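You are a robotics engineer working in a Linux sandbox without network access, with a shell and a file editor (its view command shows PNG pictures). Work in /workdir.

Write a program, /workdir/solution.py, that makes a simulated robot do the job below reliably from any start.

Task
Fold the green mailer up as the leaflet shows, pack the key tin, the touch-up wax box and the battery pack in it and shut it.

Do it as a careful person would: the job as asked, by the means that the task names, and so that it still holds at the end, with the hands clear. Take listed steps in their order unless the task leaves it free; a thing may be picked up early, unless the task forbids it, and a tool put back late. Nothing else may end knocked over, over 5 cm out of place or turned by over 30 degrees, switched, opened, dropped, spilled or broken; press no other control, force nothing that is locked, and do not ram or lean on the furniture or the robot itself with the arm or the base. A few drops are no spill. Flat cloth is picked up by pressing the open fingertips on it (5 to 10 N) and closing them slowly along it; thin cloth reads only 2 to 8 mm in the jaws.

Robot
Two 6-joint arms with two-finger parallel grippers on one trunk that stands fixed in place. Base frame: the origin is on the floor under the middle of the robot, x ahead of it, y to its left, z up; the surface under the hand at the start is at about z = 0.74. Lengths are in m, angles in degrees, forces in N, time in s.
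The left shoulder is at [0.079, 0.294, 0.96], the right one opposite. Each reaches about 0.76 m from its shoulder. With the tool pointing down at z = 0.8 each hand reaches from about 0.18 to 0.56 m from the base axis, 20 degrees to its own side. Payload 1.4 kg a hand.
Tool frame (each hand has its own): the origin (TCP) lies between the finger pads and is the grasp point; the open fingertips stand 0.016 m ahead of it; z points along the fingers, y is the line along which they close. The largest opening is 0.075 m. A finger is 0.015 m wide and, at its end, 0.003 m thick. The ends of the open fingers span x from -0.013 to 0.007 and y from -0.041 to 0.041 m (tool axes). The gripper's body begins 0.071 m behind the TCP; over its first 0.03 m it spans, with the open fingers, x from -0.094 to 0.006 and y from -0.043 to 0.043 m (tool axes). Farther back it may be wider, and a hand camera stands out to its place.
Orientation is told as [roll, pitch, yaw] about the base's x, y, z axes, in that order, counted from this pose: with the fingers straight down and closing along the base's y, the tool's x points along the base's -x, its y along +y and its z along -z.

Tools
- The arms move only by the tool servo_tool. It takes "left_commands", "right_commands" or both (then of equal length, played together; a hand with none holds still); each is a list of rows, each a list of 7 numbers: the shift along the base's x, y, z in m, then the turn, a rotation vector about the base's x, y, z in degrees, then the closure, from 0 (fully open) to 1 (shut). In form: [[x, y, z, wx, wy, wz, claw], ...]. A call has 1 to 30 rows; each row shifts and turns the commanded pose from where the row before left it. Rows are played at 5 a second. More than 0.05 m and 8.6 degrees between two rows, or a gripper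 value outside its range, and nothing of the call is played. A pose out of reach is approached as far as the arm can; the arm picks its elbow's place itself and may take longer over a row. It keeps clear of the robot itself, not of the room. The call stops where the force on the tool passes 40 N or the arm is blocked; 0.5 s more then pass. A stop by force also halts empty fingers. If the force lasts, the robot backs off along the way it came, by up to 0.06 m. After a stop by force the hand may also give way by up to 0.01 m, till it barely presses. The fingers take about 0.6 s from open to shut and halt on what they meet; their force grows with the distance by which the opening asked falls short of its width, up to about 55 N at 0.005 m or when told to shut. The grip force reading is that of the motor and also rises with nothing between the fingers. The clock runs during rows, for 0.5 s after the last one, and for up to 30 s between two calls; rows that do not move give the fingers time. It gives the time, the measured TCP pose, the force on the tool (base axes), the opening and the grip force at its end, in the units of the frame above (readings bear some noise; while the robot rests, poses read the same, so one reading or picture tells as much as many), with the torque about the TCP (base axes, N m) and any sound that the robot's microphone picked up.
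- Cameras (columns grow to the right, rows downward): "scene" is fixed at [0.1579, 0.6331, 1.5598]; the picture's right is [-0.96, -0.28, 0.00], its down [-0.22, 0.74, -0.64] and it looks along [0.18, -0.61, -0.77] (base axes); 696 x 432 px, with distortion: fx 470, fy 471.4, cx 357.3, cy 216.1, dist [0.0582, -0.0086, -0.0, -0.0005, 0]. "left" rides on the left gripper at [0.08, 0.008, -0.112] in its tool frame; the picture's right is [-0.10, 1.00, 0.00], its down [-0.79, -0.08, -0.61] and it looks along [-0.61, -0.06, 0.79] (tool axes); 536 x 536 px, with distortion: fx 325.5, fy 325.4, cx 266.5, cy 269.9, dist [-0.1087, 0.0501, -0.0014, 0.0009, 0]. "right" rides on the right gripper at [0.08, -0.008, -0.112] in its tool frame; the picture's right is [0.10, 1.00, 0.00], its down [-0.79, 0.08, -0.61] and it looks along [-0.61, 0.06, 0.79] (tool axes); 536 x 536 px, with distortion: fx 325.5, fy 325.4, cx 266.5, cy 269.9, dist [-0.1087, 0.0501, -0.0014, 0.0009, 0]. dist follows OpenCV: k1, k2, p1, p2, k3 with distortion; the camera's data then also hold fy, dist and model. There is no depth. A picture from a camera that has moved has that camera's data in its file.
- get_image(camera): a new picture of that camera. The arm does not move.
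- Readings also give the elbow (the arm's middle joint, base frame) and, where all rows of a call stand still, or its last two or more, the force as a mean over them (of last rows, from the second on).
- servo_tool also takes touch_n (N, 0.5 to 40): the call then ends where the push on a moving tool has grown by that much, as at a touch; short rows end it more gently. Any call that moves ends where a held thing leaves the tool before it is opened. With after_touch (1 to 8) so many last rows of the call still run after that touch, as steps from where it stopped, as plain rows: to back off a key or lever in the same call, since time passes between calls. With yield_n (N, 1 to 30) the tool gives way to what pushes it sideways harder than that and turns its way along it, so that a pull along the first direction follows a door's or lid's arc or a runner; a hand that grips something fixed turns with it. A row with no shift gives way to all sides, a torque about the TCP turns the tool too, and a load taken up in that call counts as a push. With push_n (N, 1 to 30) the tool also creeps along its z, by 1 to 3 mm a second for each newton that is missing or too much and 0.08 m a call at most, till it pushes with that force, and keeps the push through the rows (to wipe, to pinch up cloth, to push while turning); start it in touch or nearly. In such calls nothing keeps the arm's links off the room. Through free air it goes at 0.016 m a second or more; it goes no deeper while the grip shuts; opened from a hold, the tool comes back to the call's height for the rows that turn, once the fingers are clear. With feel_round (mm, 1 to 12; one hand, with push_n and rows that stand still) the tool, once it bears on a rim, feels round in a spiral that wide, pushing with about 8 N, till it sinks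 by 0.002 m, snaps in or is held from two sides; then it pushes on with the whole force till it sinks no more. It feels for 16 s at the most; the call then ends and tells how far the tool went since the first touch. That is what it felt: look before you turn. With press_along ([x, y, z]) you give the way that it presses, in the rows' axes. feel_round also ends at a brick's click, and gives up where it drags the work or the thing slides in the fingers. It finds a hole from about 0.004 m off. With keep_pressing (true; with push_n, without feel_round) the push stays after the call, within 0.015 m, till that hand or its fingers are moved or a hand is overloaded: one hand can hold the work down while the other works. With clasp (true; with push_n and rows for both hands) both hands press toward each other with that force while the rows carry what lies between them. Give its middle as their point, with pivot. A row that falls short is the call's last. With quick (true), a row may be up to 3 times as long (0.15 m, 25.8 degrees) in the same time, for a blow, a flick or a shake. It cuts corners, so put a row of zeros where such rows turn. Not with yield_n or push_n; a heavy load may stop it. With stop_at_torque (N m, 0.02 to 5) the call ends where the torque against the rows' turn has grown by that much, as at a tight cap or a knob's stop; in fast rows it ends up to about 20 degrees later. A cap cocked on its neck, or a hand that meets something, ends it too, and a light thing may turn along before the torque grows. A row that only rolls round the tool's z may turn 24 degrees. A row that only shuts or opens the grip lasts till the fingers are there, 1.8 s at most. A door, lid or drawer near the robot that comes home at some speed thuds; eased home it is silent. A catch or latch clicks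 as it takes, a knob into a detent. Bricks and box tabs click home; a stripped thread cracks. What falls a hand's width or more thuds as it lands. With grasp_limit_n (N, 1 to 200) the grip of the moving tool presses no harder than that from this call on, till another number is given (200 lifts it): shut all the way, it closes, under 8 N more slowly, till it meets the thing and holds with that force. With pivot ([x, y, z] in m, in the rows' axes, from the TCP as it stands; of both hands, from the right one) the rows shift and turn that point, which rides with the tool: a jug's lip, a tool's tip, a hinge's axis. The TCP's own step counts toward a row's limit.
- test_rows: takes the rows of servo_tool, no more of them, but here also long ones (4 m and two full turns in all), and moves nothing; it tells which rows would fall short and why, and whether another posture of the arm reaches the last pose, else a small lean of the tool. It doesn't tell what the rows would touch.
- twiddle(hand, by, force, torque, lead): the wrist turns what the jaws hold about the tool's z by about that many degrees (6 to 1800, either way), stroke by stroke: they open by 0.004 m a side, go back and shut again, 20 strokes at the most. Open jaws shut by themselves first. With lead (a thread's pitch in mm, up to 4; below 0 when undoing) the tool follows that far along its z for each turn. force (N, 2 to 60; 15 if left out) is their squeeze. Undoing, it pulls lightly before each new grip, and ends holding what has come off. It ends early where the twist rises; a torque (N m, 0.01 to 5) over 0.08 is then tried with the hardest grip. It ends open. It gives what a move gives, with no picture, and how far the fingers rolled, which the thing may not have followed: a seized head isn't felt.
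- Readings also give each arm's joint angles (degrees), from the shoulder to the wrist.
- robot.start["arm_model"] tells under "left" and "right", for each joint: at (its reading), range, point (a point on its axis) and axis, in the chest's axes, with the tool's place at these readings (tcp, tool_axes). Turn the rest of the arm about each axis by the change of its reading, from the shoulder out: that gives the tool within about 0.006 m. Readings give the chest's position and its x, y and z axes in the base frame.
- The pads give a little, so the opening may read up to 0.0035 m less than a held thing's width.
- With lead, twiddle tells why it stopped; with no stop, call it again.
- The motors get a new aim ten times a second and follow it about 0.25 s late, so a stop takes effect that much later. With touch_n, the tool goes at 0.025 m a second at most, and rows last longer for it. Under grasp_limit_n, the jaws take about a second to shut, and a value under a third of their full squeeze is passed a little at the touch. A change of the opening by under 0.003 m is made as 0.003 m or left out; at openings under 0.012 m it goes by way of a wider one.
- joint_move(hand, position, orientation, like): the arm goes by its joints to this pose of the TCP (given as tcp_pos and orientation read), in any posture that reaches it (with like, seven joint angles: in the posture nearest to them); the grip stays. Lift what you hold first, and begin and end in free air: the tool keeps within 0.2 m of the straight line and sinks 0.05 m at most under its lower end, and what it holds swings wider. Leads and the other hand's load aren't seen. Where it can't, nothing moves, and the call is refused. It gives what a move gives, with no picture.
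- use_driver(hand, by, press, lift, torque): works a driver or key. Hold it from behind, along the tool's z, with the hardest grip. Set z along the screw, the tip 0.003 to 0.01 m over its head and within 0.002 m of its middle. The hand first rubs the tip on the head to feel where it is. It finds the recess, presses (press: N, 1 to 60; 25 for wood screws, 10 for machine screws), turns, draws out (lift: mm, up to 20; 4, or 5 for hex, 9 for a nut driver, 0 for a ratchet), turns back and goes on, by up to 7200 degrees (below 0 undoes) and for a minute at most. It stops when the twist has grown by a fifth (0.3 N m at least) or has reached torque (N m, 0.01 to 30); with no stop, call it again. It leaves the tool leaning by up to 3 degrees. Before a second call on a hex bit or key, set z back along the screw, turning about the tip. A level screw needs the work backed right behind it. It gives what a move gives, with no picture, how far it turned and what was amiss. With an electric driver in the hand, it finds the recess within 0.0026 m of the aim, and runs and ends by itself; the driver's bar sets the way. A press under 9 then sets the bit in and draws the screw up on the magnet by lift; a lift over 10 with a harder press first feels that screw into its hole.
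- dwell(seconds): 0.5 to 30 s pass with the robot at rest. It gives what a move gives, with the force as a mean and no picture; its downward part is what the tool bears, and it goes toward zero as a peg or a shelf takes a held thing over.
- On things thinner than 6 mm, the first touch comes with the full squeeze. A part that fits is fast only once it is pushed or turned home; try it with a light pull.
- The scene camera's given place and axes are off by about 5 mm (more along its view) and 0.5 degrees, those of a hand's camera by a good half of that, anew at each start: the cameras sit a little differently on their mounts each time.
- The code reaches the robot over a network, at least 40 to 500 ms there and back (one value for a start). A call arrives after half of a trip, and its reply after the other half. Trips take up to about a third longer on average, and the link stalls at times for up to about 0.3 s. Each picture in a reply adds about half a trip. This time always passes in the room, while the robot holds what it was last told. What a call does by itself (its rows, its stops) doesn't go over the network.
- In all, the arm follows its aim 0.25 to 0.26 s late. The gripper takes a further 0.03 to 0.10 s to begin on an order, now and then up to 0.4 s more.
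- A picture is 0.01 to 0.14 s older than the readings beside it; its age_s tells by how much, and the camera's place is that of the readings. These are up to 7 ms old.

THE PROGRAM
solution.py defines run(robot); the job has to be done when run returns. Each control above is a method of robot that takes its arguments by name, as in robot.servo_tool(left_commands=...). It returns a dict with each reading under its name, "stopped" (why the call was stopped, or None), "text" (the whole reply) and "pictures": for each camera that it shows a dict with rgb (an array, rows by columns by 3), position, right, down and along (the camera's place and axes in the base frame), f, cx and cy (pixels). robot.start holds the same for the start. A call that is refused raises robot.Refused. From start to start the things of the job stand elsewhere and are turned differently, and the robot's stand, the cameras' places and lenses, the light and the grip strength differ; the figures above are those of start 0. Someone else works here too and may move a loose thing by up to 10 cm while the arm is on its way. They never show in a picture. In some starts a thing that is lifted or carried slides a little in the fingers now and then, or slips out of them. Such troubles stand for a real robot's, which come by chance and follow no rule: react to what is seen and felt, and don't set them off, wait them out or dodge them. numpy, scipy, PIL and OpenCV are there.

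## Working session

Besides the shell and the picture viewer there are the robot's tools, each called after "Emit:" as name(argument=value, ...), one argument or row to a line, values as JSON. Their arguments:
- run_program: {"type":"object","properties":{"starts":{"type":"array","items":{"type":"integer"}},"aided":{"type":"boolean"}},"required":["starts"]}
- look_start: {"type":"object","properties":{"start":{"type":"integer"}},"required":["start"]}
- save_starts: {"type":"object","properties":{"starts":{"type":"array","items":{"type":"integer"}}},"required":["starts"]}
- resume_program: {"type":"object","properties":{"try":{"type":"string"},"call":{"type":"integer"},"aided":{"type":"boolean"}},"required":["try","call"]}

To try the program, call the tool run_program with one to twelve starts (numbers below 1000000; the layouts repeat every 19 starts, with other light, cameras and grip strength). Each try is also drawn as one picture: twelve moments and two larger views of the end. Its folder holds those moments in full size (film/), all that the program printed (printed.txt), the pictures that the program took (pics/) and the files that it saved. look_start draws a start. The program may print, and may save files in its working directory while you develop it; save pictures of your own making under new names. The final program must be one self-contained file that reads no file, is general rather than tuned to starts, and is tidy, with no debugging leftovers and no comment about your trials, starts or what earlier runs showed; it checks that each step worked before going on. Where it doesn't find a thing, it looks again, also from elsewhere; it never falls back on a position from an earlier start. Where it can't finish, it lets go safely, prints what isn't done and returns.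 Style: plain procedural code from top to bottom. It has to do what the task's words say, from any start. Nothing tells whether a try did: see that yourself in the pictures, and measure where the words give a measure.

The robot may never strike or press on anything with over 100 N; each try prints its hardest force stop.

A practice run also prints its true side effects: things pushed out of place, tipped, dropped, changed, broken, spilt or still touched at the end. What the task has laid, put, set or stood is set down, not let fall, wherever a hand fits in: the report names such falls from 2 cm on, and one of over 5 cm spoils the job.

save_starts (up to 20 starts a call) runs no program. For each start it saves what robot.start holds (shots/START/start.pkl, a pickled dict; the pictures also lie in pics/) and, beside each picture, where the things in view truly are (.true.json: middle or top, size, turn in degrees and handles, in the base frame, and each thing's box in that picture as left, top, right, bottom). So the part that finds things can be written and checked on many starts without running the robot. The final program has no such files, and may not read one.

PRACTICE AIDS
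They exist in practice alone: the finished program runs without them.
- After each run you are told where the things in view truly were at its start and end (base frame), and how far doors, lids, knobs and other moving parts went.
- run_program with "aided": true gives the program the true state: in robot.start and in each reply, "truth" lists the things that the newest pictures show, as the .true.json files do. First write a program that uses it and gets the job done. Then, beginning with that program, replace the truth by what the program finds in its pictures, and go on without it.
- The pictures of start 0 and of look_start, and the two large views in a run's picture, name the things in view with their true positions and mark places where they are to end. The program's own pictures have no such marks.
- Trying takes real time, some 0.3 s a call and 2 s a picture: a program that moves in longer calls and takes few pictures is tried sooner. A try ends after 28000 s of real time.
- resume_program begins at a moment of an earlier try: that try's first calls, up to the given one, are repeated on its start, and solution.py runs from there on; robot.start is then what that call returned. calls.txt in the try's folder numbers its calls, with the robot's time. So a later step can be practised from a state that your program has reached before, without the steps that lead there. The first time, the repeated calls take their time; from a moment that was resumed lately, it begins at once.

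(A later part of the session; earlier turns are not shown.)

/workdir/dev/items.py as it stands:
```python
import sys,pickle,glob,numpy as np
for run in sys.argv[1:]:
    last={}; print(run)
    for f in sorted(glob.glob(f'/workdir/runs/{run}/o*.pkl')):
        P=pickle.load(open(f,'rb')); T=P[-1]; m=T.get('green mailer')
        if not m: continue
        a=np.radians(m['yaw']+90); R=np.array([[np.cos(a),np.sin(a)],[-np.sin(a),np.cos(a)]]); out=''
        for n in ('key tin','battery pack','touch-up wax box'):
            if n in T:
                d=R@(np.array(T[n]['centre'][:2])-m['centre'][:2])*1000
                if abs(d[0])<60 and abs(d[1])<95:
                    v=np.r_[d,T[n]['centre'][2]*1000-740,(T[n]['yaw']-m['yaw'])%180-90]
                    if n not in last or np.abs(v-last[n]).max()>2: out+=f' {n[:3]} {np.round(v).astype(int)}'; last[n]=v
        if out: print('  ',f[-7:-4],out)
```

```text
truly, at the end (base frame, m): green mailer right wall top middle [0.42, -0.106, 0.805], turned to 78.1 degrees (shut 90.0, open 0.0); green mailer left wall top middle [0.419, 0.084, 0.805], turned to 79.6 degrees (shut 90.0, open 0.0); green mailer right lid wing middle [0.421, -0.094, 0.779], turned to 99.3 degrees (shut 90.0, open 0.0); green mailer left lid wing middle [0.42, 0.071, 0.779], turned to 102.9 degrees (shut 90.0, open 0.0); green mailer right inner wall middle [0.42, -0.102, 0.775], turned to 101.1 degrees (shut 90.0, open 0.0); green mailer left inner wall middle [0.419, 0.081, 0.775], turned to 99.7 degrees (shut 90.0, open 0.0); green mailer right outer wall middle [0.42, -0.109, 0.773], turned to 89.7 degrees (shut 90.0, open 0.0); green mailer left outer wall middle [0.419, 0.088, 0.773], turned to 89.7 degrees (shut 90.0, open 0.0); green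 mailer lid middle [0.42, -0.011, 0.802], turned to 91.5 degrees (shut 90.0, open 0.0); green mailer front wall middle [0.36, -0.011, 0.773], turned to 89.4 degrees (shut 90.0, open 0.0); green mailer tuck flap middle [0.363, -0.011, 0.772], turned to 88.1 degrees (shut 90.0, open 0.0); green mailer back wall middle [0.478, -0.011, 0.773], turned to 90.8 degrees (shut 90.0, open 0.0); leaflet middle [0.764, -0.037, 0.873], turned -90.0 degrees
truly, parts that move: green mailer left front ear turns from 90 (shut) to 0 (open) degrees: -0 at the start, -65.9 to 163.1 on the way, 89.5 at the end; green mailer left outer wall turns from 90 (shut) to 0 (open) degrees: -0 at the start, -0.1 to 90.5 on the way, 89.7 at the end; green mailer left wall top turns from 90 (shut) to 0 (open) degrees: 0 at the start, -1 to 82.3 on the way, 79.6 at the end; green mailer front wall turns from 90 (shut) to 0 (open) degrees: 0 at the start, 0 to 157.6 on the way, 89.4 at the end; green mailer left inner wall turns from 90 (shut) to 0 (open) degrees: 0 at the start, 0 to 135.8 on the way, 99.7 at the end; green mailer left back ear turns from 90 (shut) to 0 (open) degrees: 0 at the start, -15.2 to 171.7 on the way, 89.5 at the end; green mailer right outer wall turns from 90 (shut) to 0 (open) degrees: -0 at the start, -0.1 to 90.5 on the way, 89.7 at the end; green mailer right wall top turns from 90 (shut) to 0 (open) degrees: 0 at the start, 0 to 82.5 on the way, 78.1 at the end

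start 163: the program ran to its end; ended at 865 s after 527 calls; force stops 4, the hardest at 45 N; side effects: none; picture: runs/074_start163/film.png
truly, at the start (base frame, m): green mailer middle [0.28, -0.023, 0.741], turned -67.0 degrees; key tin middle [0.53, 0.272, 0.748], turned 130.0 degrees; green mailer inside top [0.284, -0.021, 0.743], turned -67.0 degrees; touch-up wax box middle [0.592, -0.139, 0.748], turned 19.0 degrees; battery pack middle [0.508, -0.135, 0.749], turned 75.0 degrees; green mailer left back ear middle [0.315, 0.124, 0.741], turned to 0.0 degrees (shut 90.0, open 0.0); green mailer right outer wall middle [0.331, -0.142, 0.741], turned to -0.0 degrees (shut 90.0, open 0.0); green mailer right wall top middle [0.345, -0.174, 0.741], turned to 0.0 degrees (shut 90.0, open 0.0); green mailer right front ear middle [0.246, -0.169, 0.741], turned to -0.0 degrees (shut 90.0, open 0.0); green mailer left outer wall middle [0.229, 0.097, 0.741], turned to -0.0 degrees (shut 90.0, open 0.0); green mailer left wall top middle [0.215, 0.129, 0.741], turned to 0.0 degrees (shut 90.0, open 0.0); green mailer right inner wall middle [0.358, -0.206, 0.741], turned to 0.0 degrees (shut 90.0, open 0.0); green mailer left lid wing middle [0.403, 0.149, 0.741], turned to 0.0 degrees (shut 90.0, open 0.0); green mailer right back ear middle [0.41, -0.099, 0.741], turned to 0.0 degrees (shut 90.0, open 0.0); green mailer left inner wall middle [0.202, 0.16, 0.741], turned to 0.0 degrees (shut 90.0, open 0.0); green mailer back wall middle [0.364, 0.013, 0.741], turned to -0.0 degrees (shut 90.0, open 0.0)
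truly, at the end (base frame, m): green mailer middle [0.388, -0.009, 0.741], turned -88.0 degrees; green mailer right wall top middle [0.391, -0.104, 0.805], turned to 79.5 degrees (shut 90.0, open 0.0); green mailer left wall top middle [0.385, 0.086, 0.804], turned to 92.5 degrees (shut 90.0, open 0.0); green mailer right front ear middle [0.358, -0.105, 0.772], turned to 89.5 degrees (shut 90.0, open 0.0); green mailer right lid wing middle [0.392, -0.092, 0.779], turned to 99.8 degrees (shut 90.0, open 0.0); green mailer left lid wing middle [0.387, 0.073, 0.779], turned to 103.1 degrees (shut 90.0, open 0.0); green mailer right inner wall middle [0.391, -0.1, 0.775], turned to 99.7 degrees (shut 90.0, open 0.0); green mailer right outer wall middle [0.391, -0.107, 0.773], turned to 89.7 degrees (shut 90.0, open 0.0); green mailer left outer wall middle [0.385, 0.09, 0.773], turned to 89.6 degrees (shut 90.0, open 0.0); green mailer left inner wall middle [0.385, 0.082, 0.773], turned to 86.8 degrees (shut 90.0, open 0.0); green mailer lid middle [0.389, -0.009, 0.802], turned to 91.5 degrees (shut 90.0, open 0.0); green mailer front wall middle [0.329, -0.011, 0.773], turned to 89.2 degrees (shut 90.0, open 0.0); green mailer tuck flap middle [0.332, -0.011, 0.772], turned to 88.1 degrees (shut 90.0, open 0.0); green mailer back wall middle [0.447, -0.007, 0.773], turned to 90.8 degrees (shut 90.0, open 0.0); leaflet middle [0.709, 0.122, 0.873], turned -92.0 degrees
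truly, parts that move: green mailer left back ear turns from 90 (shut) to 0 (open) degrees: 0 at the start, -21 to 163.7 on the way, 89.5 at the end; green mailer right outer wall turns from 90 (shut) to 0 (open) degrees: -0 at the start, -0.1 to 90.6 on the way, 89.7 at the end; green mailer right wall top turns from 90 (shut) to 0 (open) degrees: 0 at the start, 0 to 83 on the way, 79.5 at the end; green mailer right front ear turns from 90 (shut) to 0 (open) degrees: -0 at the start, -61.6 to 150.4 on the way, 89.5 at the end; green mailer left outer wall turns from 90 (shut) to 0 (open) degrees: -0 at the start, -0.7 to 90.6 on the way, 89.6 at the end; green mailer left wall top turns from 90 (shut) to 0 (open) degrees: 0 at the start, -0.8 to 94.9 on the way, 92.5 at the end; green mailer right inner wall turns from 90 (shut) to 0 (open) degrees: 0 at the start, 0 to 131.9 on the way, 99.7 at the end; green mailer left lid wing turns from 90 (shut) to 0 (open) degrees: 0 at the start, 0 to 172 on the way, 103.1 at the end

start 164: the program ran to its end; ended at 807 s after 518 calls; force stops 0; side effects: none; picture: runs/074_start164/film.png
truly, at the start (base frame, m): green mailer middle [0.429, -0.018, 0.741], turned -75.0 degrees; key tin middle [0.425, 0.297, 0.748], turned 59.0 degrees; green mailer inside top [0.433, -0.017, 0.743], turned -75.0 degrees; touch-up wax box middle [0.636, -0.228, 0.748], turned 6.0 degrees; battery pack middle [0.34, -0.29, 0.749], turned -138.0 degrees; green mailer left front ear middle [0.311, 0.076, 0.741], turned to -0.0 degrees (shut 90.0, open 0.0); green mailer left outer wall middle [0.395, 0.108, 0.741], turned to -0.0 degrees (shut 90.0, open 0.0); green mailer left wall top middle [0.385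, 0.141, 0.741], turned to -0.0 degrees (shut 90.0, open 0.0); green mailer left inner wall middle [0.376, 0.174, 0.741], turned to 0.0 degrees (shut 90.0, open 0.0); green mailer front wall middle [0.342, -0.042, 0.741], turned to 0.0 degrees (shut 90.0, open 0.0); green mailer left back ear middle [0.483, 0.123, 0.741], turned to 0.0 degrees (shut 90.0, open 0.0); green mailer right front ear middle [0.375, -0.158, 0.741], turned to -0.0 degrees (shut 90.0, open 0.0); green mailer back wall middle [0.517, 0.006, 0.741], turned to 0.0 degrees (shut 90.0, open 0.0); green mailer left lid wing middle [0.574, 0.136, 0.741], turned to 0.0 degrees (shut 90.0, open 0.0); green mailer right outer wall middle [0.464, -0.143, 0.741], turned to 0.0 degrees (shut 90.0, open 0.0); green mailer right wall top middle [0.473, -0.177, 0.741], turned to 0.0 degrees (shut 90.0, open 0.0)
truly, at the end (base frame, m): green mailer middle [0.406, -0.016, 0.741], turned -88.0 degrees; green mailer left wall top middle [0.402, 0.079, 0.805], turned to 87.9 degrees (shut 90.0, open 0.0); green mailer right wall top middle [0.41, -0.111, 0.805], turned to 78.3 degrees (shut 90.0, open 0.0); green mailer left lid wing middle [0.404, 0.066, 0.779], turned to 103.1 degrees (shut 90.0, open 0.0); green mailer right front ear middle [0.377, -0.112, 0.772], turned to 89.5 degrees (shut 90.0, open 0.0); green mailer right lid wing middle [0.411, -0.099, 0.779], turned to 99.8 degrees (shut 90.0, open 0.0); green mailer left outer wall middle [0.402, 0.083, 0.773], turned to 89.6 degrees (shut 90.0, open 0.0); green mailer left inner wall middle [0.402, 0.075, 0.774], turned to 91.5 degrees (shut 90.0, open 0.0); green mailer right inner wall middle [0.41, -0.107, 0.775], turned to 101.0 degrees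 (shut 90.0, open 0.0); green mailer right outer wall middle [0.41, -0.114, 0.773], turned to 89.7 degrees (shut 90.0, open 0.0); green mailer lid middle [0.407, -0.016, 0.802], turned to 91.5 degrees (shut 90.0, open 0.0); green mailer front wall middle [0.347, -0.018, 0.773], turned to 89.2 degrees (shut 90.0, open 0.0); green mailer tuck flap middle [0.35, -0.018, 0.772], turned to 88.1 degrees (shut 90.0, open 0.0); green mailer back wall middle [0.465, -0.013, 0.773], turned to 90.8 degrees (shut 90.0, open 0.0)
truly, parts that move: green mailer left front ear turns from 90 (shut) to 0 (open) degrees: -0 at the start, -70.1 to 153.2 on the way, 89.5 at the end; green mailer left outer wall turns from 90 (shut) to 0 (open) degrees: -0 at the start, -2.8 to 90.6 on the way, 89.6 at the end; green mailer left wall top turns from 90 (shut) to 0 (open) degrees: -0 at the start, -1.1 to 88.9 on the way, 87.9 at the end; green mailer left inner wall turns from 90 (shut) to 0 (open) degrees: 0 at the start, 0 to 132.5 on the way, 91.5 at the end; green mailer front wall turns from 90 (shut) to 0 (open) degrees: 0 at the start, 0 to 158.8 on the way, 89.2 at the end; green mailer left back ear turns from 90 (shut) to 0 (open) degrees: 0 at the start, -21.3 to 160.6 on the way, 89.5 at the end; green mailer right front ear turns from 90 (shut) to 0 (open) degrees: -0 at the start, -70.1 to 148.9 on the way, 89.5 at the end; green mailer back wall turns from 90 (shut) to 0 (open) degrees: 0 at the start, -0.4 to 147.4 on the way, 90.8 at the end

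start 165: the program ran to its end; ended at 896 s after 587 calls; force stops 2, the hardest at 46 N; side effects: none; picture: runs/074_start165/film.png
truly, at the start (base frame, m): green mailer middle [0.474, 0.061, 0.741], turned -125.0 degrees; key tin middle [0.701, 0.202, 0.748], turned -72.0 degrees; green mailer inside top [0.477, 0.059, 0.743], turned -125.0 degrees; touch-up wax box middle [0.633, -0.235, 0.748], turned 163.0 degrees; battery pack middle [0.516, -0.231, 0.749], turned 73.0 degrees; green mailer front wall middle [0.4, 0.113, 0.741], turned to 0.0 degrees (shut 90.0, open 0.0); green mailer right front ear middle [0.331, 0.013, 0.741], turned to -0.0 degrees (shut 90.0, open 0.0); green mailer left front ear middle [0.471, 0.211, 0.741], turned to -0.0 degrees (shut 90.0, open 0.0); green mailer right outer wall middle [0.399, -0.045, 0.741], turned to -0.0 degrees (shut 90.0, open 0.0); green mailer right wall top middle [0.379, -0.074, 0.741], turned to 0.0 degrees (shut 90.0, open 0.0); green mailer right inner wall middle [0.359, -0.102, 0.741], turned to 0.0 degrees (shut 90.0, open 0.0); green mailer left outer wall middle [0.549, 0.167, 0.741], turned to -0.0 degrees (shut 90.0, open 0.0); green mailer back wall middle [0.548, 0.009, 0.741], turned to -0.0 degrees (shut 90.0, open 0.0); green mailer right back ear middle [0.477, -0.09, 0.741], turned to 0.0 degrees (shut 90.0, open 0.0); green mailer left wall top middle [0.569, 0.196, 0.741], turned to 0.0 degrees (shut 90.0, open 0.0); green mailer left inner wall middle [0.589, 0.224, 0.741], turned to 0.0 degrees (shut 90.0, open 0.0)
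truly, at the end (base frame, m): green mailer middle [0.397, -0.017, 0.741], turned -90.0 degrees; green mailer right wall top middle [0.397, -0.112, 0.804], turned to 90.9 degrees (shut 90.0, open 0.0); green mailer left wall top middle [0.396, 0.078, 0.805], turned to 78.3 degrees (shut 90.0, open 0.0); green mailer right front ear middle [0.364, -0.112, 0.772], turned to 89.5 degrees (shut 90.0, open 0.0); green mailer right lid wing middle [0.398, -0.1, 0.779], turned to 99.6 degrees (shut 90.0, open 0.0); green mailer right outer wall middle [0.397, -0.116, 0.773], turned to 89.6 degrees (shut 90.0, open 0.0); green mailer right inner wall middle [0.397, -0.109, 0.773], turned to 88.4 degrees (shut 90.0, open 0.0); green mailer left lid wing middle [0.397, 0.065, 0.779], turned to 103.0 degrees (shut 90.0, open 0.0); green mailer left inner wall middle [0.396, 0.074, 0.775], turned to 100.9 degrees (shut 90.0, open 0.0); green mailer left outer wall middle [0.396, 0.081, 0.773], turned to 89.7 degrees (shut 90.0, open 0.0); green mailer lid middle [0.397, -0.017, 0.802], turned to 91.5 degrees (shut 90.0, open 0.0); green mailer front wall middle [0.337, -0.017, 0.773], turned to 89.2 degrees (shut 90.0, open 0.0); green mailer tuck flap middle [0.34, -0.017, 0.772], turned to 88.1 degrees (shut 90.0, open 0.0); green mailer back wall middle [0.455, -0.017, 0.773], turned to 90.8 degrees (shut 90.0, open 0.0)
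truly, parts that move: green mailer front wall turns from 90 (shut) to 0 (open) degrees: 0 at the start, 0 to 161.9 on the way, 89.2 at the end; green mailer right front ear turns from 90 (shut) to 0 (open) degrees: -0 at the start, -76.9 to 152.1 on the way, 89.5 at the end; green mailer left front ear turns from 90 (shut) to 0 (open) degrees: -0 at the start, -78.8 to 165.4 on the way, 89.5 at the end; green mailer right outer wall turns from 90 (shut) to 0 (open) degrees: -0 at the start, -0.1 to 90.6 on the way, 89.6 at the end; green mailer right wall top turns from 90 (shut) to 0 (open) degrees: 0 at the start, 0 to 93.7 on the way, 90.9 at the end; green mailer right inner wall turns from 90 (shut) to 0 (open) degrees: 0 at the start, 0 to 137.6 on the way, 88.4 at the end; green mailer left outer wall turns from 90 (shut) to 0 (open) degrees: -0 at the start, -0.2 to 90.6 on the way, 89.7 at the end; green mailer back wall turns from 90 (shut) to 0 (open) degrees: -0 at the start, -0 to 145.6 on the way, 90.8 at the end

start 167: the program ran to its end; ended at 705 s after 478 calls; force stops 0; side effects: none; picture: runs/074_start167/film.png
truly, at the start (base frame, m): green mailer middle [0.426, 0.031, 0.741], turned -98.0 degrees; key tin middle [0.575, 0.237, 0.748], turned 2.0 degrees; green mailer inside top [0.43, 0.031, 0.743], turned -98.0 degrees; touch-up wax box middle [0.56, -0.241, 0.748], turned 52.0 degrees; battery pack middle [0.501, -0.328, 0.749], turned 19.0 degrees; green mailer front wall middle [0.336, 0.044, 0.741], turned to 0.0 degrees (shut 90.0, open 0.0); green mailer left front ear middle [0.355, 0.164, 0.741], turned to -0.0 degrees (shut 90.0, open 0.0); green mailer left outer wall middle [0.444, 0.16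, 0.741], turned to -0.0 degrees (shut 90.0, open 0.0); green mailer left wall top middle [0.449, 0.194, 0.741], turned to 0.0 degrees (shut 90.0, open 0.0); green mailer right front ear middle [0.32, -0.076, 0.741], turned to -0.0 degrees (shut 90.0, open 0.0); green mailer left inner wall middle [0.454, 0.228, 0.741], turned to 0.0 degrees (shut 90.0, open 0.0); green mailer back wall middle [0.515, 0.018, 0.741], turned to -0.0 degrees (shut 90.0, open 0.0); green mailer right outer wall middle [0.407, -0.097, 0.741], turned to -0.0 degrees (shut 90.0, open 0.0); green mailer left back ear middle [0.531, 0.138, 0.741], turned to 0.0 degrees (shut 90.0, open 0.0); green mailer right wall top middle [0.402, -0.132, 0.741], turned to 0.0 degrees (shut 90.0, open 0.0); green mailer right back ear middle [0.496, -0.102, 0.741], turned to 0.0 degrees (shut 90.0, open 0.0)
truly, at the end (base frame, m): green mailer middle [0.382, 0.015, 0.741], turned -91.0 degrees; green mailer left wall top middle [0.383, 0.11, 0.805], turned to 79.7 degrees (shut 90.0, open 0.0); green mailer right wall top middle [0.381, -0.08, 0.805], turned to 87.6 degrees (shut 90.0, open 0.0); green mailer left front ear middle [0.35, 0.11, 0.772], turned to 89.5 degrees (shut 90.0, open 0.0); green mailer left lid wing middle [0.384, 0.097, 0.779], turned to 103.0 degrees (shut 90.0, open 0.0); green mailer right lid wing middle [0.382, -0.068, 0.779], turned to 99.3 degrees (shut 90.0, open 0.0); green mailer right front ear middle [0.348, -0.08, 0.772], turned to 89.5 degrees (shut 90.0, open 0.0); green mailer left inner wall middle [0.383, 0.106, 0.775], turned to 99.6 degrees (shut 90.0, open 0.0); green mailer left outer wall middle [0.383, 0.113, 0.773], turned to 89.6 degrees (shut 90.0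, open 0.0); green mailer right outer wall middle [0.381, -0.084, 0.773], turned to 89.6 degrees (shut 90.0, open 0.0); green mailer right inner wall middle [0.381, -0.076, 0.774], turned to 91.8 degrees (shut 90.0, open 0.0); green mailer lid middle [0.382, 0.015, 0.802], turned to 91.5 degrees (shut 90.0, open 0.0); green mailer front wall middle [0.322, 0.016, 0.773], turned to 89.2 degrees (shut 90.0, open 0.0); green mailer tuck flap middle [0.326, 0.016, 0.772], turned to 88.1 degrees (shut 90.0, open 0.0); green mailer back wall middle [0.44, 0.014, 0.773], turned to 90.8 degrees (shut 90.0, open 0.0); pressure gauge middle [0.353, 0.495, 0.762], turned -90.0 degrees
truly, parts that move: green mailer front wall turns from 90 (shut) to 0 (open) degrees: 0 at the start, 0 to 156.5 on the way, 89.2 at the end; green mailer left front ear turns from 90 (shut) to 0 (open) degrees: -0 at the start, -62.6 to 166 on the way, 89.5 at the end; green mailer left outer wall turns from 90 (shut) to 0 (open) degrees: -0 at the start, -0.7 to 90.5 on the way, 89.6 at the end; green mailer left wall top turns from 90 (shut) to 0 (open) degrees: 0 at the start, -0.6 to 81.2 on the way, 79.7 at the end; green mailer right front ear turns from 90 (shut) to 0 (open) degrees: -0 at the start, -62.6 to 147.6 on the way, 89.5 at the end; green mailer left inner wall turns from 90 (shut) to 0 (open) degrees: 0 at the start, -0.1 to 138.4 on the way, 99.6 at the end; green mailer back wall turns from 90 (shut) to 0 (open) degrees: -0 at the start, -0 to 146.4 on the way, 90.8 at the end; green mailer right outer wall turns from 90 (shut) to 0 (open) degrees: -0 at the start, -0.1 to 90.6 on the way, 89.6 at the end

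start 168: the program ran to its end; ended at 884 s after 557 calls; force stops 1, the hardest at 42 N; side effects: none; picture: runs/074_start168/film.png
truly, at the start (base frame, m): green mailer middle [0.297, -0.061, 0.741], turned -105.0 degrees; key tin middle [0.462, 0.174, 0.748], turned 67.0 degrees; green mailer inside top [0.301, -0.062, 0.743], turned -105.0 degrees; touch-up wax box middle [0.586, -0.296, 0.748], turned 82.0 degrees; battery pack middle [0.458, -0.311, 0.749], turned -120.0 degrees; green mailer right back ear middle [0.351, -0.201, 0.741], turned to 0.0 degrees (shut 90.0, open 0.0); green mailer right lid wing middle [0.441, -0.215, 0.741], turned to 0.0 degrees (shut 90.0, open 0.0); green mailer right inner wall middle [0.244, -0.253, 0.741], turned to 0.0 degrees (shut 90.0, open 0.0); green mailer left front ear middle [0.244, 0.08, 0.741], turned to -0.0 degrees (shut 90.0, open 0.0); green mailer left outer wall middle [0.332, 0.065, 0.741], turned to -0.0 degrees (shut 90.0, open 0.0); green mailer right wall top middle [0.253, -0.22, 0.741], turned to 0.0 degrees (shut 90.0, open 0.0); green mailer left wall top middle [0.341, 0.098, 0.741], turned to 0.0 degrees (shut 90.0, open 0.0); green mailer right outer wall middle [0.263, -0.186, 0.741], turned to -0.0 degrees (shut 90.0, open 0.0); green mailer left inner wall middle [0.35, 0.131, 0.741], turned to 0.0 degrees (shut 90.0, open 0.0); green mailer front wall middle [0.21, -0.037, 0.741], turned to 0.0 degrees (shut 90.0, open 0.0); green mailer left back ear middle [0.415, 0.032, 0.741], turned to 0.0 degrees (shut 90.0, open 0.0)
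truly, at the end (base frame, m): green mailer middle [0.395, -0.013, 0.741], turned -88.0 degrees; green mailer right wall top middle [0.398, -0.108, 0.805], turned to 82.7 degrees (shut 90.0, open 0.0); green mailer left wall top middle [0.392, 0.082, 0.805], turned to 80.7 degrees (shut 90.0, open 0.0); green mailer right front ear middle [0.365, -0.109, 0.772], turned to 89.5 degrees (shut 90.0, open 0.0); green mailer right lid wing middle [0.398, -0.096, 0.779], turned to 99.3 degrees (shut 90.0, open 0.0); green mailer left lid wing middle [0.394, 0.069, 0.779], turned to 103.0 degrees (shut 90.0, open 0.0); green mailer left front ear middle [0.359, 0.081, 0.772], turned to 89.5 degrees (shut 90.0, open 0.0); green mailer right inner wall middle [0.398, -0.104, 0.774], turned to 96.6 degrees (shut 90.0, open 0.0); green mailer right outer wall middle [0.398, -0.111, 0.773], turned to 89.6 degrees (shut 90.0, open 0.0); green mailer left inner wall middle [0.392, 0.078, 0.775], turned to 98.6 degrees (shut 90.0, open 0.0); green mailer left outer wall middle [0.392, 0.085, 0.773], turned to 89.6 degrees (shut 90.0, open 0.0); green mailer lid middle [0.396, -0.013, 0.802], turned to 91.5 degrees (shut 90.0, open 0.0); green mailer front wall middle [0.336, -0.015, 0.773], turned to 89.3 degrees (shut 90.0, open 0.0); green mailer tuck flap middle [0.339, -0.015, 0.772], turned to 88.1 degrees (shut 90.0, open 0.0); green mailer back wall middle [0.454, -0.011, 0.773], turned to 90.8 degrees (shut 90.0, open 0.0); leaflet middle [0.758, 0.009, 0.873], turned -88.0 degrees
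truly, parts that move: green mailer right back ear turns from 90 (shut) to 0 (open) degrees: 0 at the start, -17.2 to 140.2 on the way, 89.5 at the end; green mailer right lid wing turns from 90 (shut) to 0 (open) degrees: 0 at the start, -0.2 to 172 on the way, 99.3 at the end; green mailer right inner wall turns from 90 (shut) to 0 (open) degrees: 0 at the start, 0 to 129.8 on the way, 96.6 at the end; green mailer left front ear turns from 90 (shut) to 0 (open) degrees: -0 at the start, -69.6 to 165.9 on the way, 89.5 at the end; green mailer left outer wall turns from 90 (shut) to 0 (open) degrees: -0 at the start, -2.5 to 90.5 on the way, 89.6 at the end; green mailer right wall top turns from 90 (shut) to 0 (open) degrees: 0 at the start, 0 to 85.2 on the way, 82.7 at the end; green mailer left wall top turns from 90 (shut) to 0 (open) degrees: 0 at the start, -0.5 to 82 on the way, 80.7 at the end; green mailer right outer wall turns from 90 (shut) to 0 (open) degrees: -0 at the start, -0.3 to 90.5 on the way, 89.6 at the end

start 169: the program ran to its end; ended at 882 s after 551 calls; force stops 1, the hardest at 43 N; side effects: none; picture: runs/074_start169/film.png
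truly, at the start (base frame, m): green mailer middle [0.275, 0.04, 0.741], turned -116.0 degrees; key tin middle [0.507, 0.244, 0.748], turned 173.0 degrees; green mailer inside top [0.279, 0.039, 0.743], turned -116.0 degrees; touch-up wax box middle [0.524, -0.217, 0.748], turned -100.0 degrees; battery pack middle [0.334, -0.269, 0.749], turned -168.0 degrees; green mailer right back ear middle [0.303, -0.108, 0.741], turned to 0.0 degrees (shut 90.0, open 0.0); green mailer left outer wall middle [0.332, 0.157, 0.741], turned to -0.0 degrees (shut 90.0, open 0.0); green mailer right lid wing middle [0.39, -0.137, 0.741], turned to 0.0 degrees (shut 90.0, open 0.0); green mailer left back ear middle [0.408, 0.111, 0.741], turned to 0.0 degrees (shut 90.0, open 0.0); green mailer back wall middle [0.357, 0.001, 0.741], turned to -0.0 degrees (shut 90.0, open 0.0); green mailer left wall top middle [0.347, 0.189, 0.741], turned to 0.0 degrees (shut 90.0, open 0.0); green mailer right outer wall middle [0.219, -0.077, 0.741], turned to -0.0 degrees (shut 90.0, open 0.0); green mailer right wall top middle [0.204, -0.108, 0.741], turned to 0.0 degrees (shut 90.0, open 0.0); green mailer right inner wall middle [0.189, -0.139, 0.741], turned to 0.0 degrees (shut 90.0, open 0.0); green mailer left front ear middle [0.248, 0.188, 0.741], turned to -0.0 degrees (shut 90.0, open 0.0); green mailer front wall middle [0.194, 0.08, 0.741], turned to 0.0 degrees (shut 90.0, open 0.0)
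truly, at the end (base frame, m): green mailer middle [0.391, 0.019, 0.741], turned -91.0 degrees; green mailer left wall top middle [0.393, 0.115, 0.805], turned to 79.9 degrees (shut 90.0, open 0.0); green mailer right wall top middle [0.389, -0.076, 0.805], turned to 79.5 degrees (shut 90.0, open 0.0); green mailer left front ear middle [0.36, 0.115, 0.772], turned to 89.5 degrees (shut 90.0, open 0.0); green mailer left lid wing middle [0.394, 0.101, 0.779], turned to 103.1 degrees (shut 90.0, open 0.0); green mailer left inner wall middle [0.393, 0.111, 0.775], turned to 99.4 degrees (shut 90.0, open 0.0); green mailer left outer wall middle [0.393, 0.118, 0.773], turned to 89.6 degrees (shut 90.0, open 0.0); green mailer right lid wing middle [0.391, -0.063, 0.779], turned to 102.4 degrees (shut 90.0, open 0.0); green mailer right inner wall middle [0.389, -0.072, 0.775], turned to 99.7 degrees (shut 90.0, open 0.0); green mailer right outer wall middle [0.389, -0.079, 0.773], turned to 89.7 degrees (shut 90.0, open 0.0); green mailer lid middle [0.392, 0.019, 0.802], turned to 91.5 degrees (shut 90.0, open 0.0); green mailer front wall middle [0.332, 0.021, 0.773], turned to 89.3 degrees (shut 90.0, open 0.0); green mailer tuck flap middle [0.335, 0.021, 0.772], turned to 88.1 degrees (shut 90.0, open 0.0); green mailer back wall middle [0.45, 0.018, 0.773], turned to 90.8 degrees (shut 90.0, open 0.0); leaflet middle [0.713, 0.079, 0.873], turned -89.0 degrees
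truly, parts that move: green mailer right back ear turns from 90 (shut) to 0 (open) degrees: 0 at the start, -17.8 to 139.7 on the way, 89.5 at the end; green mailer left outer wall turns from 90 (shut) to 0 (open) degrees: -0 at the start, -0.1 to 90.5 on the way, 89.6 at the end; green mailer right lid wing turns from 90 (shut) to 0 (open) degrees: 0 at the start, -1.3 to 172 on the way, 102.4 at the end; green mailer left back ear turns from 90 (shut) to 0 (open) degrees: 0 at the start, -17.8 to 167.3 on the way, 89.5 at the end; green mailer back wall turns from 90 (shut) to 0 (open) degrees: -0 at the start, -0.6 to 144.1 on the way, 90.8 at the end; green mailer left wall top turns from 90 (shut) to 0 (open) degrees: 0 at the start, -0.2 to 81.8 on the way, 79.9 at the end; green mailer right outer wall turns from 90 (shut) to 0 (open) degrees: -0 at the start, -0.4 to 90.5 on the way, 89.7 at the end; green mailer right wall top turns from 90 (shut) to 0 (open) degrees: 0 at the start, 0 to 82.5 on the way, 79.5 at the end
```

```bash
cd /workdir; ls runs | tail -20; for d in runs/074_*; do echo "== $d"; grep -E '^[A-Za-z]' $d/log.txt | cut -c1-200 | head -12; done
```

```text
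073_start132
073_start133
073_start136
073_start138
073_start142
073_start146
073_start147
073_start149
074_start153
074_start156
074_start158
074_start159
074_start160
074_start161
074_start163
074_start164
074_start165
074_start167
074_start168
074_start169
== runs/074_start153
The mailer is folded, packed and shut.
== runs/074_start156
making room for the blank: the key tin is not held
The mailer is folded, packed and shut.
== runs/074_start158
The mailer is folded, packed and shut.
== runs/074_start159
The mailer is folded, packed and shut.
== runs/074_start160
The mailer is folded, packed and shut.
== runs/074_start161
locking the left side: a hand was stopped on its way
packing the key tin: the hand was stopped with the key tin
packing the key tin: the key tin is not held
tucking the flap in: the flap is not bent far enough
The mailer is folded, packed and shut.
== runs/074_start163
The mailer is folded, packed and shut.
== runs/074_start164
The mailer is folded, packed and shut.
== runs/074_start165
raising the back wall: a place is out of the left hand's reach
The mailer is folded, packed and shut.
== runs/074_start167
The mailer is folded, packed and shut.
== runs/074_start168
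The mailer is folded, packed and shut.
== runs/074_start169
The mailer is folded, packed and shut.
```

```bash
cd /workdir; python3 dev/items.py $(ls runs | grep '^074_') 2>&1 | cut -c1-220
```

```text
074_start153
   066  key [-22  46  99   0]
   067  key [ 5 45 11  0]
   068  tou [-22 -43  97   0]
   069  tou [  5 -46  11   0]
   070  bat [-22  -2  99   1]
   071  bat [ 5 -3 12  0]
   073  bat [ 7 -5 12 -2] tou [  6 -49  11  -2]
   080  key [ 1 43 11  0] bat [ 5 -6 12 -1]
   084  key [ 5 43 11 -2] bat [ 7 -6 12 -3]
   085  tou [  3 -51  11  -4]
074_start156
   063  key [-17  47  97  -1]
   064  key [ 6 47 11  0]
   065  tou [-22 -47  99   1]
   066  tou [  6 -47  11   0]
   067  bat [-18  -4  94  -1]
   068  bat [ 9 -3 12 -1]
   072  key [ 4 49 11  2]
   075  bat [ 6 -4 12  1]
   076  key [ 2 49 11  2]
   079  tou [  4 -48  11   0]
   081  tou [  3 -50  11   0]
   082  key [-1 50 11  2] bat [ 4 -4 12  1]
074_start158
   054  key [-23  46  99   0]
   055  key [ 1 46 11  0]
   056  tou [-23 -41  96   0]
   057  tou [  6 -42  11   3]
   058  bat [-24   3  96   0]
   059  bat [ 5 -1 12 -1]
   061  key [-1 46 11  1]
   068  key [-5 45 11  2]
   070  tou [  5 -44  11   2]
   073  bat [ 3 -5 12 -1]
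074_start159
   057  key [-19  44  96   0]
   058  key [ 7 48 11  0]
   059  tou [-20 -44  96   0]
   060  tou [  5 -46  11   0]
   061  bat [-18  -1  97   1]
   062  bat [ 8 -2 12  1]
   064  bat [10 -4 12 -1]
   073  key [ 4 46 11  0]
   075  tou [  6 -49  11  -1]
   076  key [ 2 49 11  0] bat [ 6 -3 12  0]
074_start160
   056  key [-20  43  96   0]
   057  key [ 6 47 11  1]
   058  tou [-23 -43  96   0]
   059  tou [  3 -44  11   0]
   060  bat [-19   1  96   1]
   061  bat [ 7  0 12  0]
   065  bat [ 9  0 12  1]
   066  key [ 6 45 11  2]
   072  tou [  3 -46  11  -2]
   075  bat [ 7 -4 12  1] tou [  3 -51  11  -1]
074_start161
   055  key [-19  44  98  -2]
   056  key [ 5 46 11 -1]
   057  tou [-20 -41 101   0]
   058  tou [  3 -44  11   0]
   059  bat [-17   0  99   0]
   060  bat [ 8 -2 12  0]
   068  key [ 3 45 11  0]
   069  key [ 0 44 11  1]
   073  key [-2 48 11  1] bat [ 5 -1 12  2] tou [  2 -47  11   0]
   076  tou [  1 -49  11   1]
   078  key [-4 51 11  1]
074_start163
   054  key [-19  45  97   0]
   055  key [ 8 49 11  1]
   056  tou [-19 -44  89   0]
   057  tou [  7 -48  11   0]
   058  bat [-18   0  97   1]
   059  bat [ 6 -2 12  1]
   061  key [11 47 11 -1]
   063  bat [ 6 -5 12 -1] tou [  7 -51  11  -2]
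   067  key [ 9 48 11 -1]
   071  key [ 8 52 11 -1] bat [ 5 -2 12 -1] tou [  4 -54  11  -3]
074_start164
   055  key [-21  43  99   0]
   056  key [ 5 47 11  0]
   057  tou [-19 -42  97   0]
   058  tou [  6 -45  11   0]
   059  bat [-19   0  97   1]
   060  bat [ 5 -2 12  0]
   068  key [ 4 45 11  1] bat [ 4 -3 12  3]
   069  key [ 1 44 11  1]
   071  tou [  7 -48  11   0]
   073  bat [ 3 -5 12  1] tou [  5 -51  11   0]
   074  key [ 2 50 11  0] bat [ 3 -2 12  2]
074_start165
   062  key [-19  43  97  -2]
   063  key [ 9 46 11 -1]
   064  tou [-21 -42  96   0]
   065  tou [  3 -42  11  -1]
   066  bat [-16   1  96  -1]
   067  bat [ 7 -1 12 -1]
   069  bat [11 -4 12 -5] tou [  5 -45  11  -4]
   074  key [13 43 11 -2] tou [  5 -48  11  -5]
   076  key [ 9 42 11 -1] bat [11 -4 12 -9] tou [  2 -48  11  -5]
   078  key [ 7 40 11  0]
   080  key [ 9 40 11 -1]
   082  tou [  3 -50  11  -7]
   083  key [ 6 44 11  0] tou [  1 -50  11  -7]
074_start167
   049  key [-20  45  98   0]
   050  key [ 4 47 11  0]
   051  tou [-17 -42  96   0]
   052  tou [  7 -44  11   0]
   053  bat [-17   1  97  -1]
   054  bat [ 9 -2 12 -1]
   061  key [-1 44 11  2]
   062  bat [ 7 -3 12  0]
   063  key [-5 44 11  2]
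   067  key [-2 44 11  3]
   068  tou [  7 -47  11   0]
074_start168
   056  key [-21  44  99  -2]
   057  key [ 5 47 11  0]
   058  tou [-20 -42  98   1]
   059  tou [  3 -45  11   0]
   060  bat [-19   0  98   1]
   061  bat [ 5  0 12  0]
   063  key [ 8 45 11 -2] bat [ 7 -1 12 -2]
   065  key [ 5 43 11 -1]
   069  key [ 2 42 11  0]
   070  key [ 0 42 11  0] bat [ 4 -1 12 -3]
   072  key [ 1 40 11 -1] bat [ 6 -2 12 -4] tou [  3 -48  11  -1]
   075  key [ 1 43 11 -2]
074_start169
   058  key [-21  45  95  -1]
   059  key [ 5 46 11 -1]
   060  tou [-20 -43  97   0]
   061  tou [  5 -46  11   0]
   062  bat [-20  -1  97   0]
   063  bat [ 7 -2 12  0]
   065  key [ 1 48 11  1]
   070  key [-2 45 11  2]
   072  key [-5 45 11  3]
   074  key [-1 44 11  3] bat [10 -3 12  0]
   076  tou [  7 -49  11  -1]
```

```bash
cd /workdir; grep -n -B25 -A25 "the hand was stopped with the key tin" runs/074_start161/log.txt | cut -c1-200
```

```text
174- #50 lr t489 354/434 d[-2  0  0] box[396  19   1] T[396 19 1] Rtop=93/82 Rinn=93/98
175-== DONE squaring the box up t 489.4 call 303
176- #51 r t492 53/66 d[ 1 -1  0] box[396  19   1] T[396 19 1] Rtop=93/82 Rinn=93/98
177- #52 l t500 54/74 d[0 2 1] box[395  18   1] T[396 15 1] Rtop=93/81 Rinn=93/100
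178-   l t508 aim[24.  77.8 54.5] at[31.7 76.3 55.7] F[-3.  2.  3.] gap50.5
179-  TRUE  Lfe=89 Linn=100 Lout=86 Ltop=12 x=397 y=15 yaw=1
180-   l t511 aim[24. 93. 28.] at[32.7 86.9 30.5] F[-3. -2.  8.] gap22.4
181-  TRUE  Lbe=90 Linn=136 Lout=90 Ltop=22
182-  pinch l t513 aim[24. 93. 28.] at[32.2 91.9 28.7] F[-1.  2.  2.] gap8.4
183-  TRUE  Linn=124 Ltop=55
184-   l t518 aim[-39.   95.5  66. ] at[-31.2  92.3  71.2] F[-5. -1. 24.] gap9.0
185-  TRUE  Linn=118 Ltop=62
186-   l t520 aim[-52.3 104.   55. ] at[-32.7  93.1  67.1] F[-10.  -0.  27.] gap9.1
187-  TRUE  Ltop=73
188- !! 521.0 None {'heard': 'click, click'}
189-   l t521 aim[-62.2 110.3  47.8] at[-34.1  94.1  63.2] F[-12.   0.  36.] gap9.2
190-  TRUE  Ltop=80
191- !! 522.1 stopped in row 2 (left hand): the force on the tool passed its limit a {}
192-locking the left side: a hand was stopped on its way
193- !! 524.4 None {'left hand out of reach, approached as far as the arm can': "row 1 (row 1: the arm can't take that pose from this posture; short by 0.0 m and 3.0 degrees)"}
194- #53 lrlr t531 519/669 d[-5  3  1] box[398  15   0] T[400 15 0] Lout=90 Ltop=90/81 Linn=90/98 Rtop=93/79 Rinn=93/100
195-== DONE locking the left side t 531.2 call 336
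196-    key [604 201  -8] 0.99 0.78 [607 198 -10]
197-   l t548 aim[207.1 185.5   6.5] at[203.6 185.5   5.3] F[-3.  1.  0.] gap41.4
198- !! 552.3 stopped in row 7 (left hand): the held thing left the tool; the comman {}
199:packing the key tin: the hand was stopped with the key tin
200- !! 554.7 stopped in row 5 (left hand): the force on the tool changed by as much {}
201-    key [394 239  -6] 0.92 0.60 [397 238  -7]
202-    key [393 239  -7] 0.97 0.78 [397 238  -7]
203-   l t572 aim[ -3.8 224.    6.5] at[ -4.3 223.1   7.3] F[-0.  0.  1.] gap0.0
204-packing the key tin: the key tin is not held
205-    key [341 256  -8] 0.93 0.96 0.66 0.61 [348 273  -7]
206-    key [345 275  -7] 0.99 0.59 0.82 0.77 [348 273  -7]
207-   l t586 aim[-51.8 260.1   6.5] at[-51.  259.4   6.8] F[-0. -0. -0.] gap41.4
208- #54 l t590 52/78 d[-2 -1  1] box[400  15   0] T[400 15 0] Ltop=90/81 Linn=90/98 Rtop=93/79 Rinn=93/100
209- #55 l t593 108/141 d[ 0  0 -1] box[399  15   0] T[400 15 0] Ltop=90/81 Linn=90/98 Rtop=94/79 Rinn=93/100
210-   l t596 aim[ 4.  45.  10.2] at[ 4.6 45.8 14.8] F[-2.  0.  5.] gap41.4
211-== DONE packing the key tin t 602.5 call 377
212-    tou [ 601 -310   46] 0.58 0.73 0.88 0.99 [ 598 -312 -135]
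213-    tou [ 601 -311   45] 0.58 0.73 0.94 0.99 [ 598 -312 -135]
214-   r t613 aim[ 202.7 -325.1    6.5] at[ 203.3 -324.5    6.8] F[1. 0. 1.] gap31.4
215- #56 r t618 68/90 d[ 0  1 -1] box[399  14   0] T[400 15 0] Rtop=94/79 Rinn=93/100
216- #57 r t620 123/146 d[ 2  0 -1] box[399  14   0] T[400 15 0] Ltop=90/81 Linn=90/98 Rtop=94/79 Rinn=93/100
217-   r t624 aim[  4.  -44.    9.5] at[  3.7 -43.2  10.9] F[-0. -0.  1.] gap31.4
218-== DONE packing the touch-up wax box t 629.2 call 396
219-    bat [ 378 -334  -65] 0.96 [ 377 -333  -64]
220-   r t637 aim[ -21.  -347.7    6.5] at[ -21.3 -347.     6.9] F[ 1.  1. -1.] gap29.4
221- #58 r t642 70/91 d[-1  1  0] box[399  14   0] T[400 15 0] Rtop=94/79 Rinn=93/100
222- #59 r t645 153/203 d[ 1 -1 -1] box[398  14   0] T[400 15 0] Ltop=90/81 Linn=90/98 Rtop=94/79 Rinn=92/100
223-   r t648 aim[ 4.  -1.   7.3] at[ 3.9 -1.1 10.4] F[-3. -2.  6.] gap29.4
224-== DONE packing the battery pack t 653.8 call 415
```

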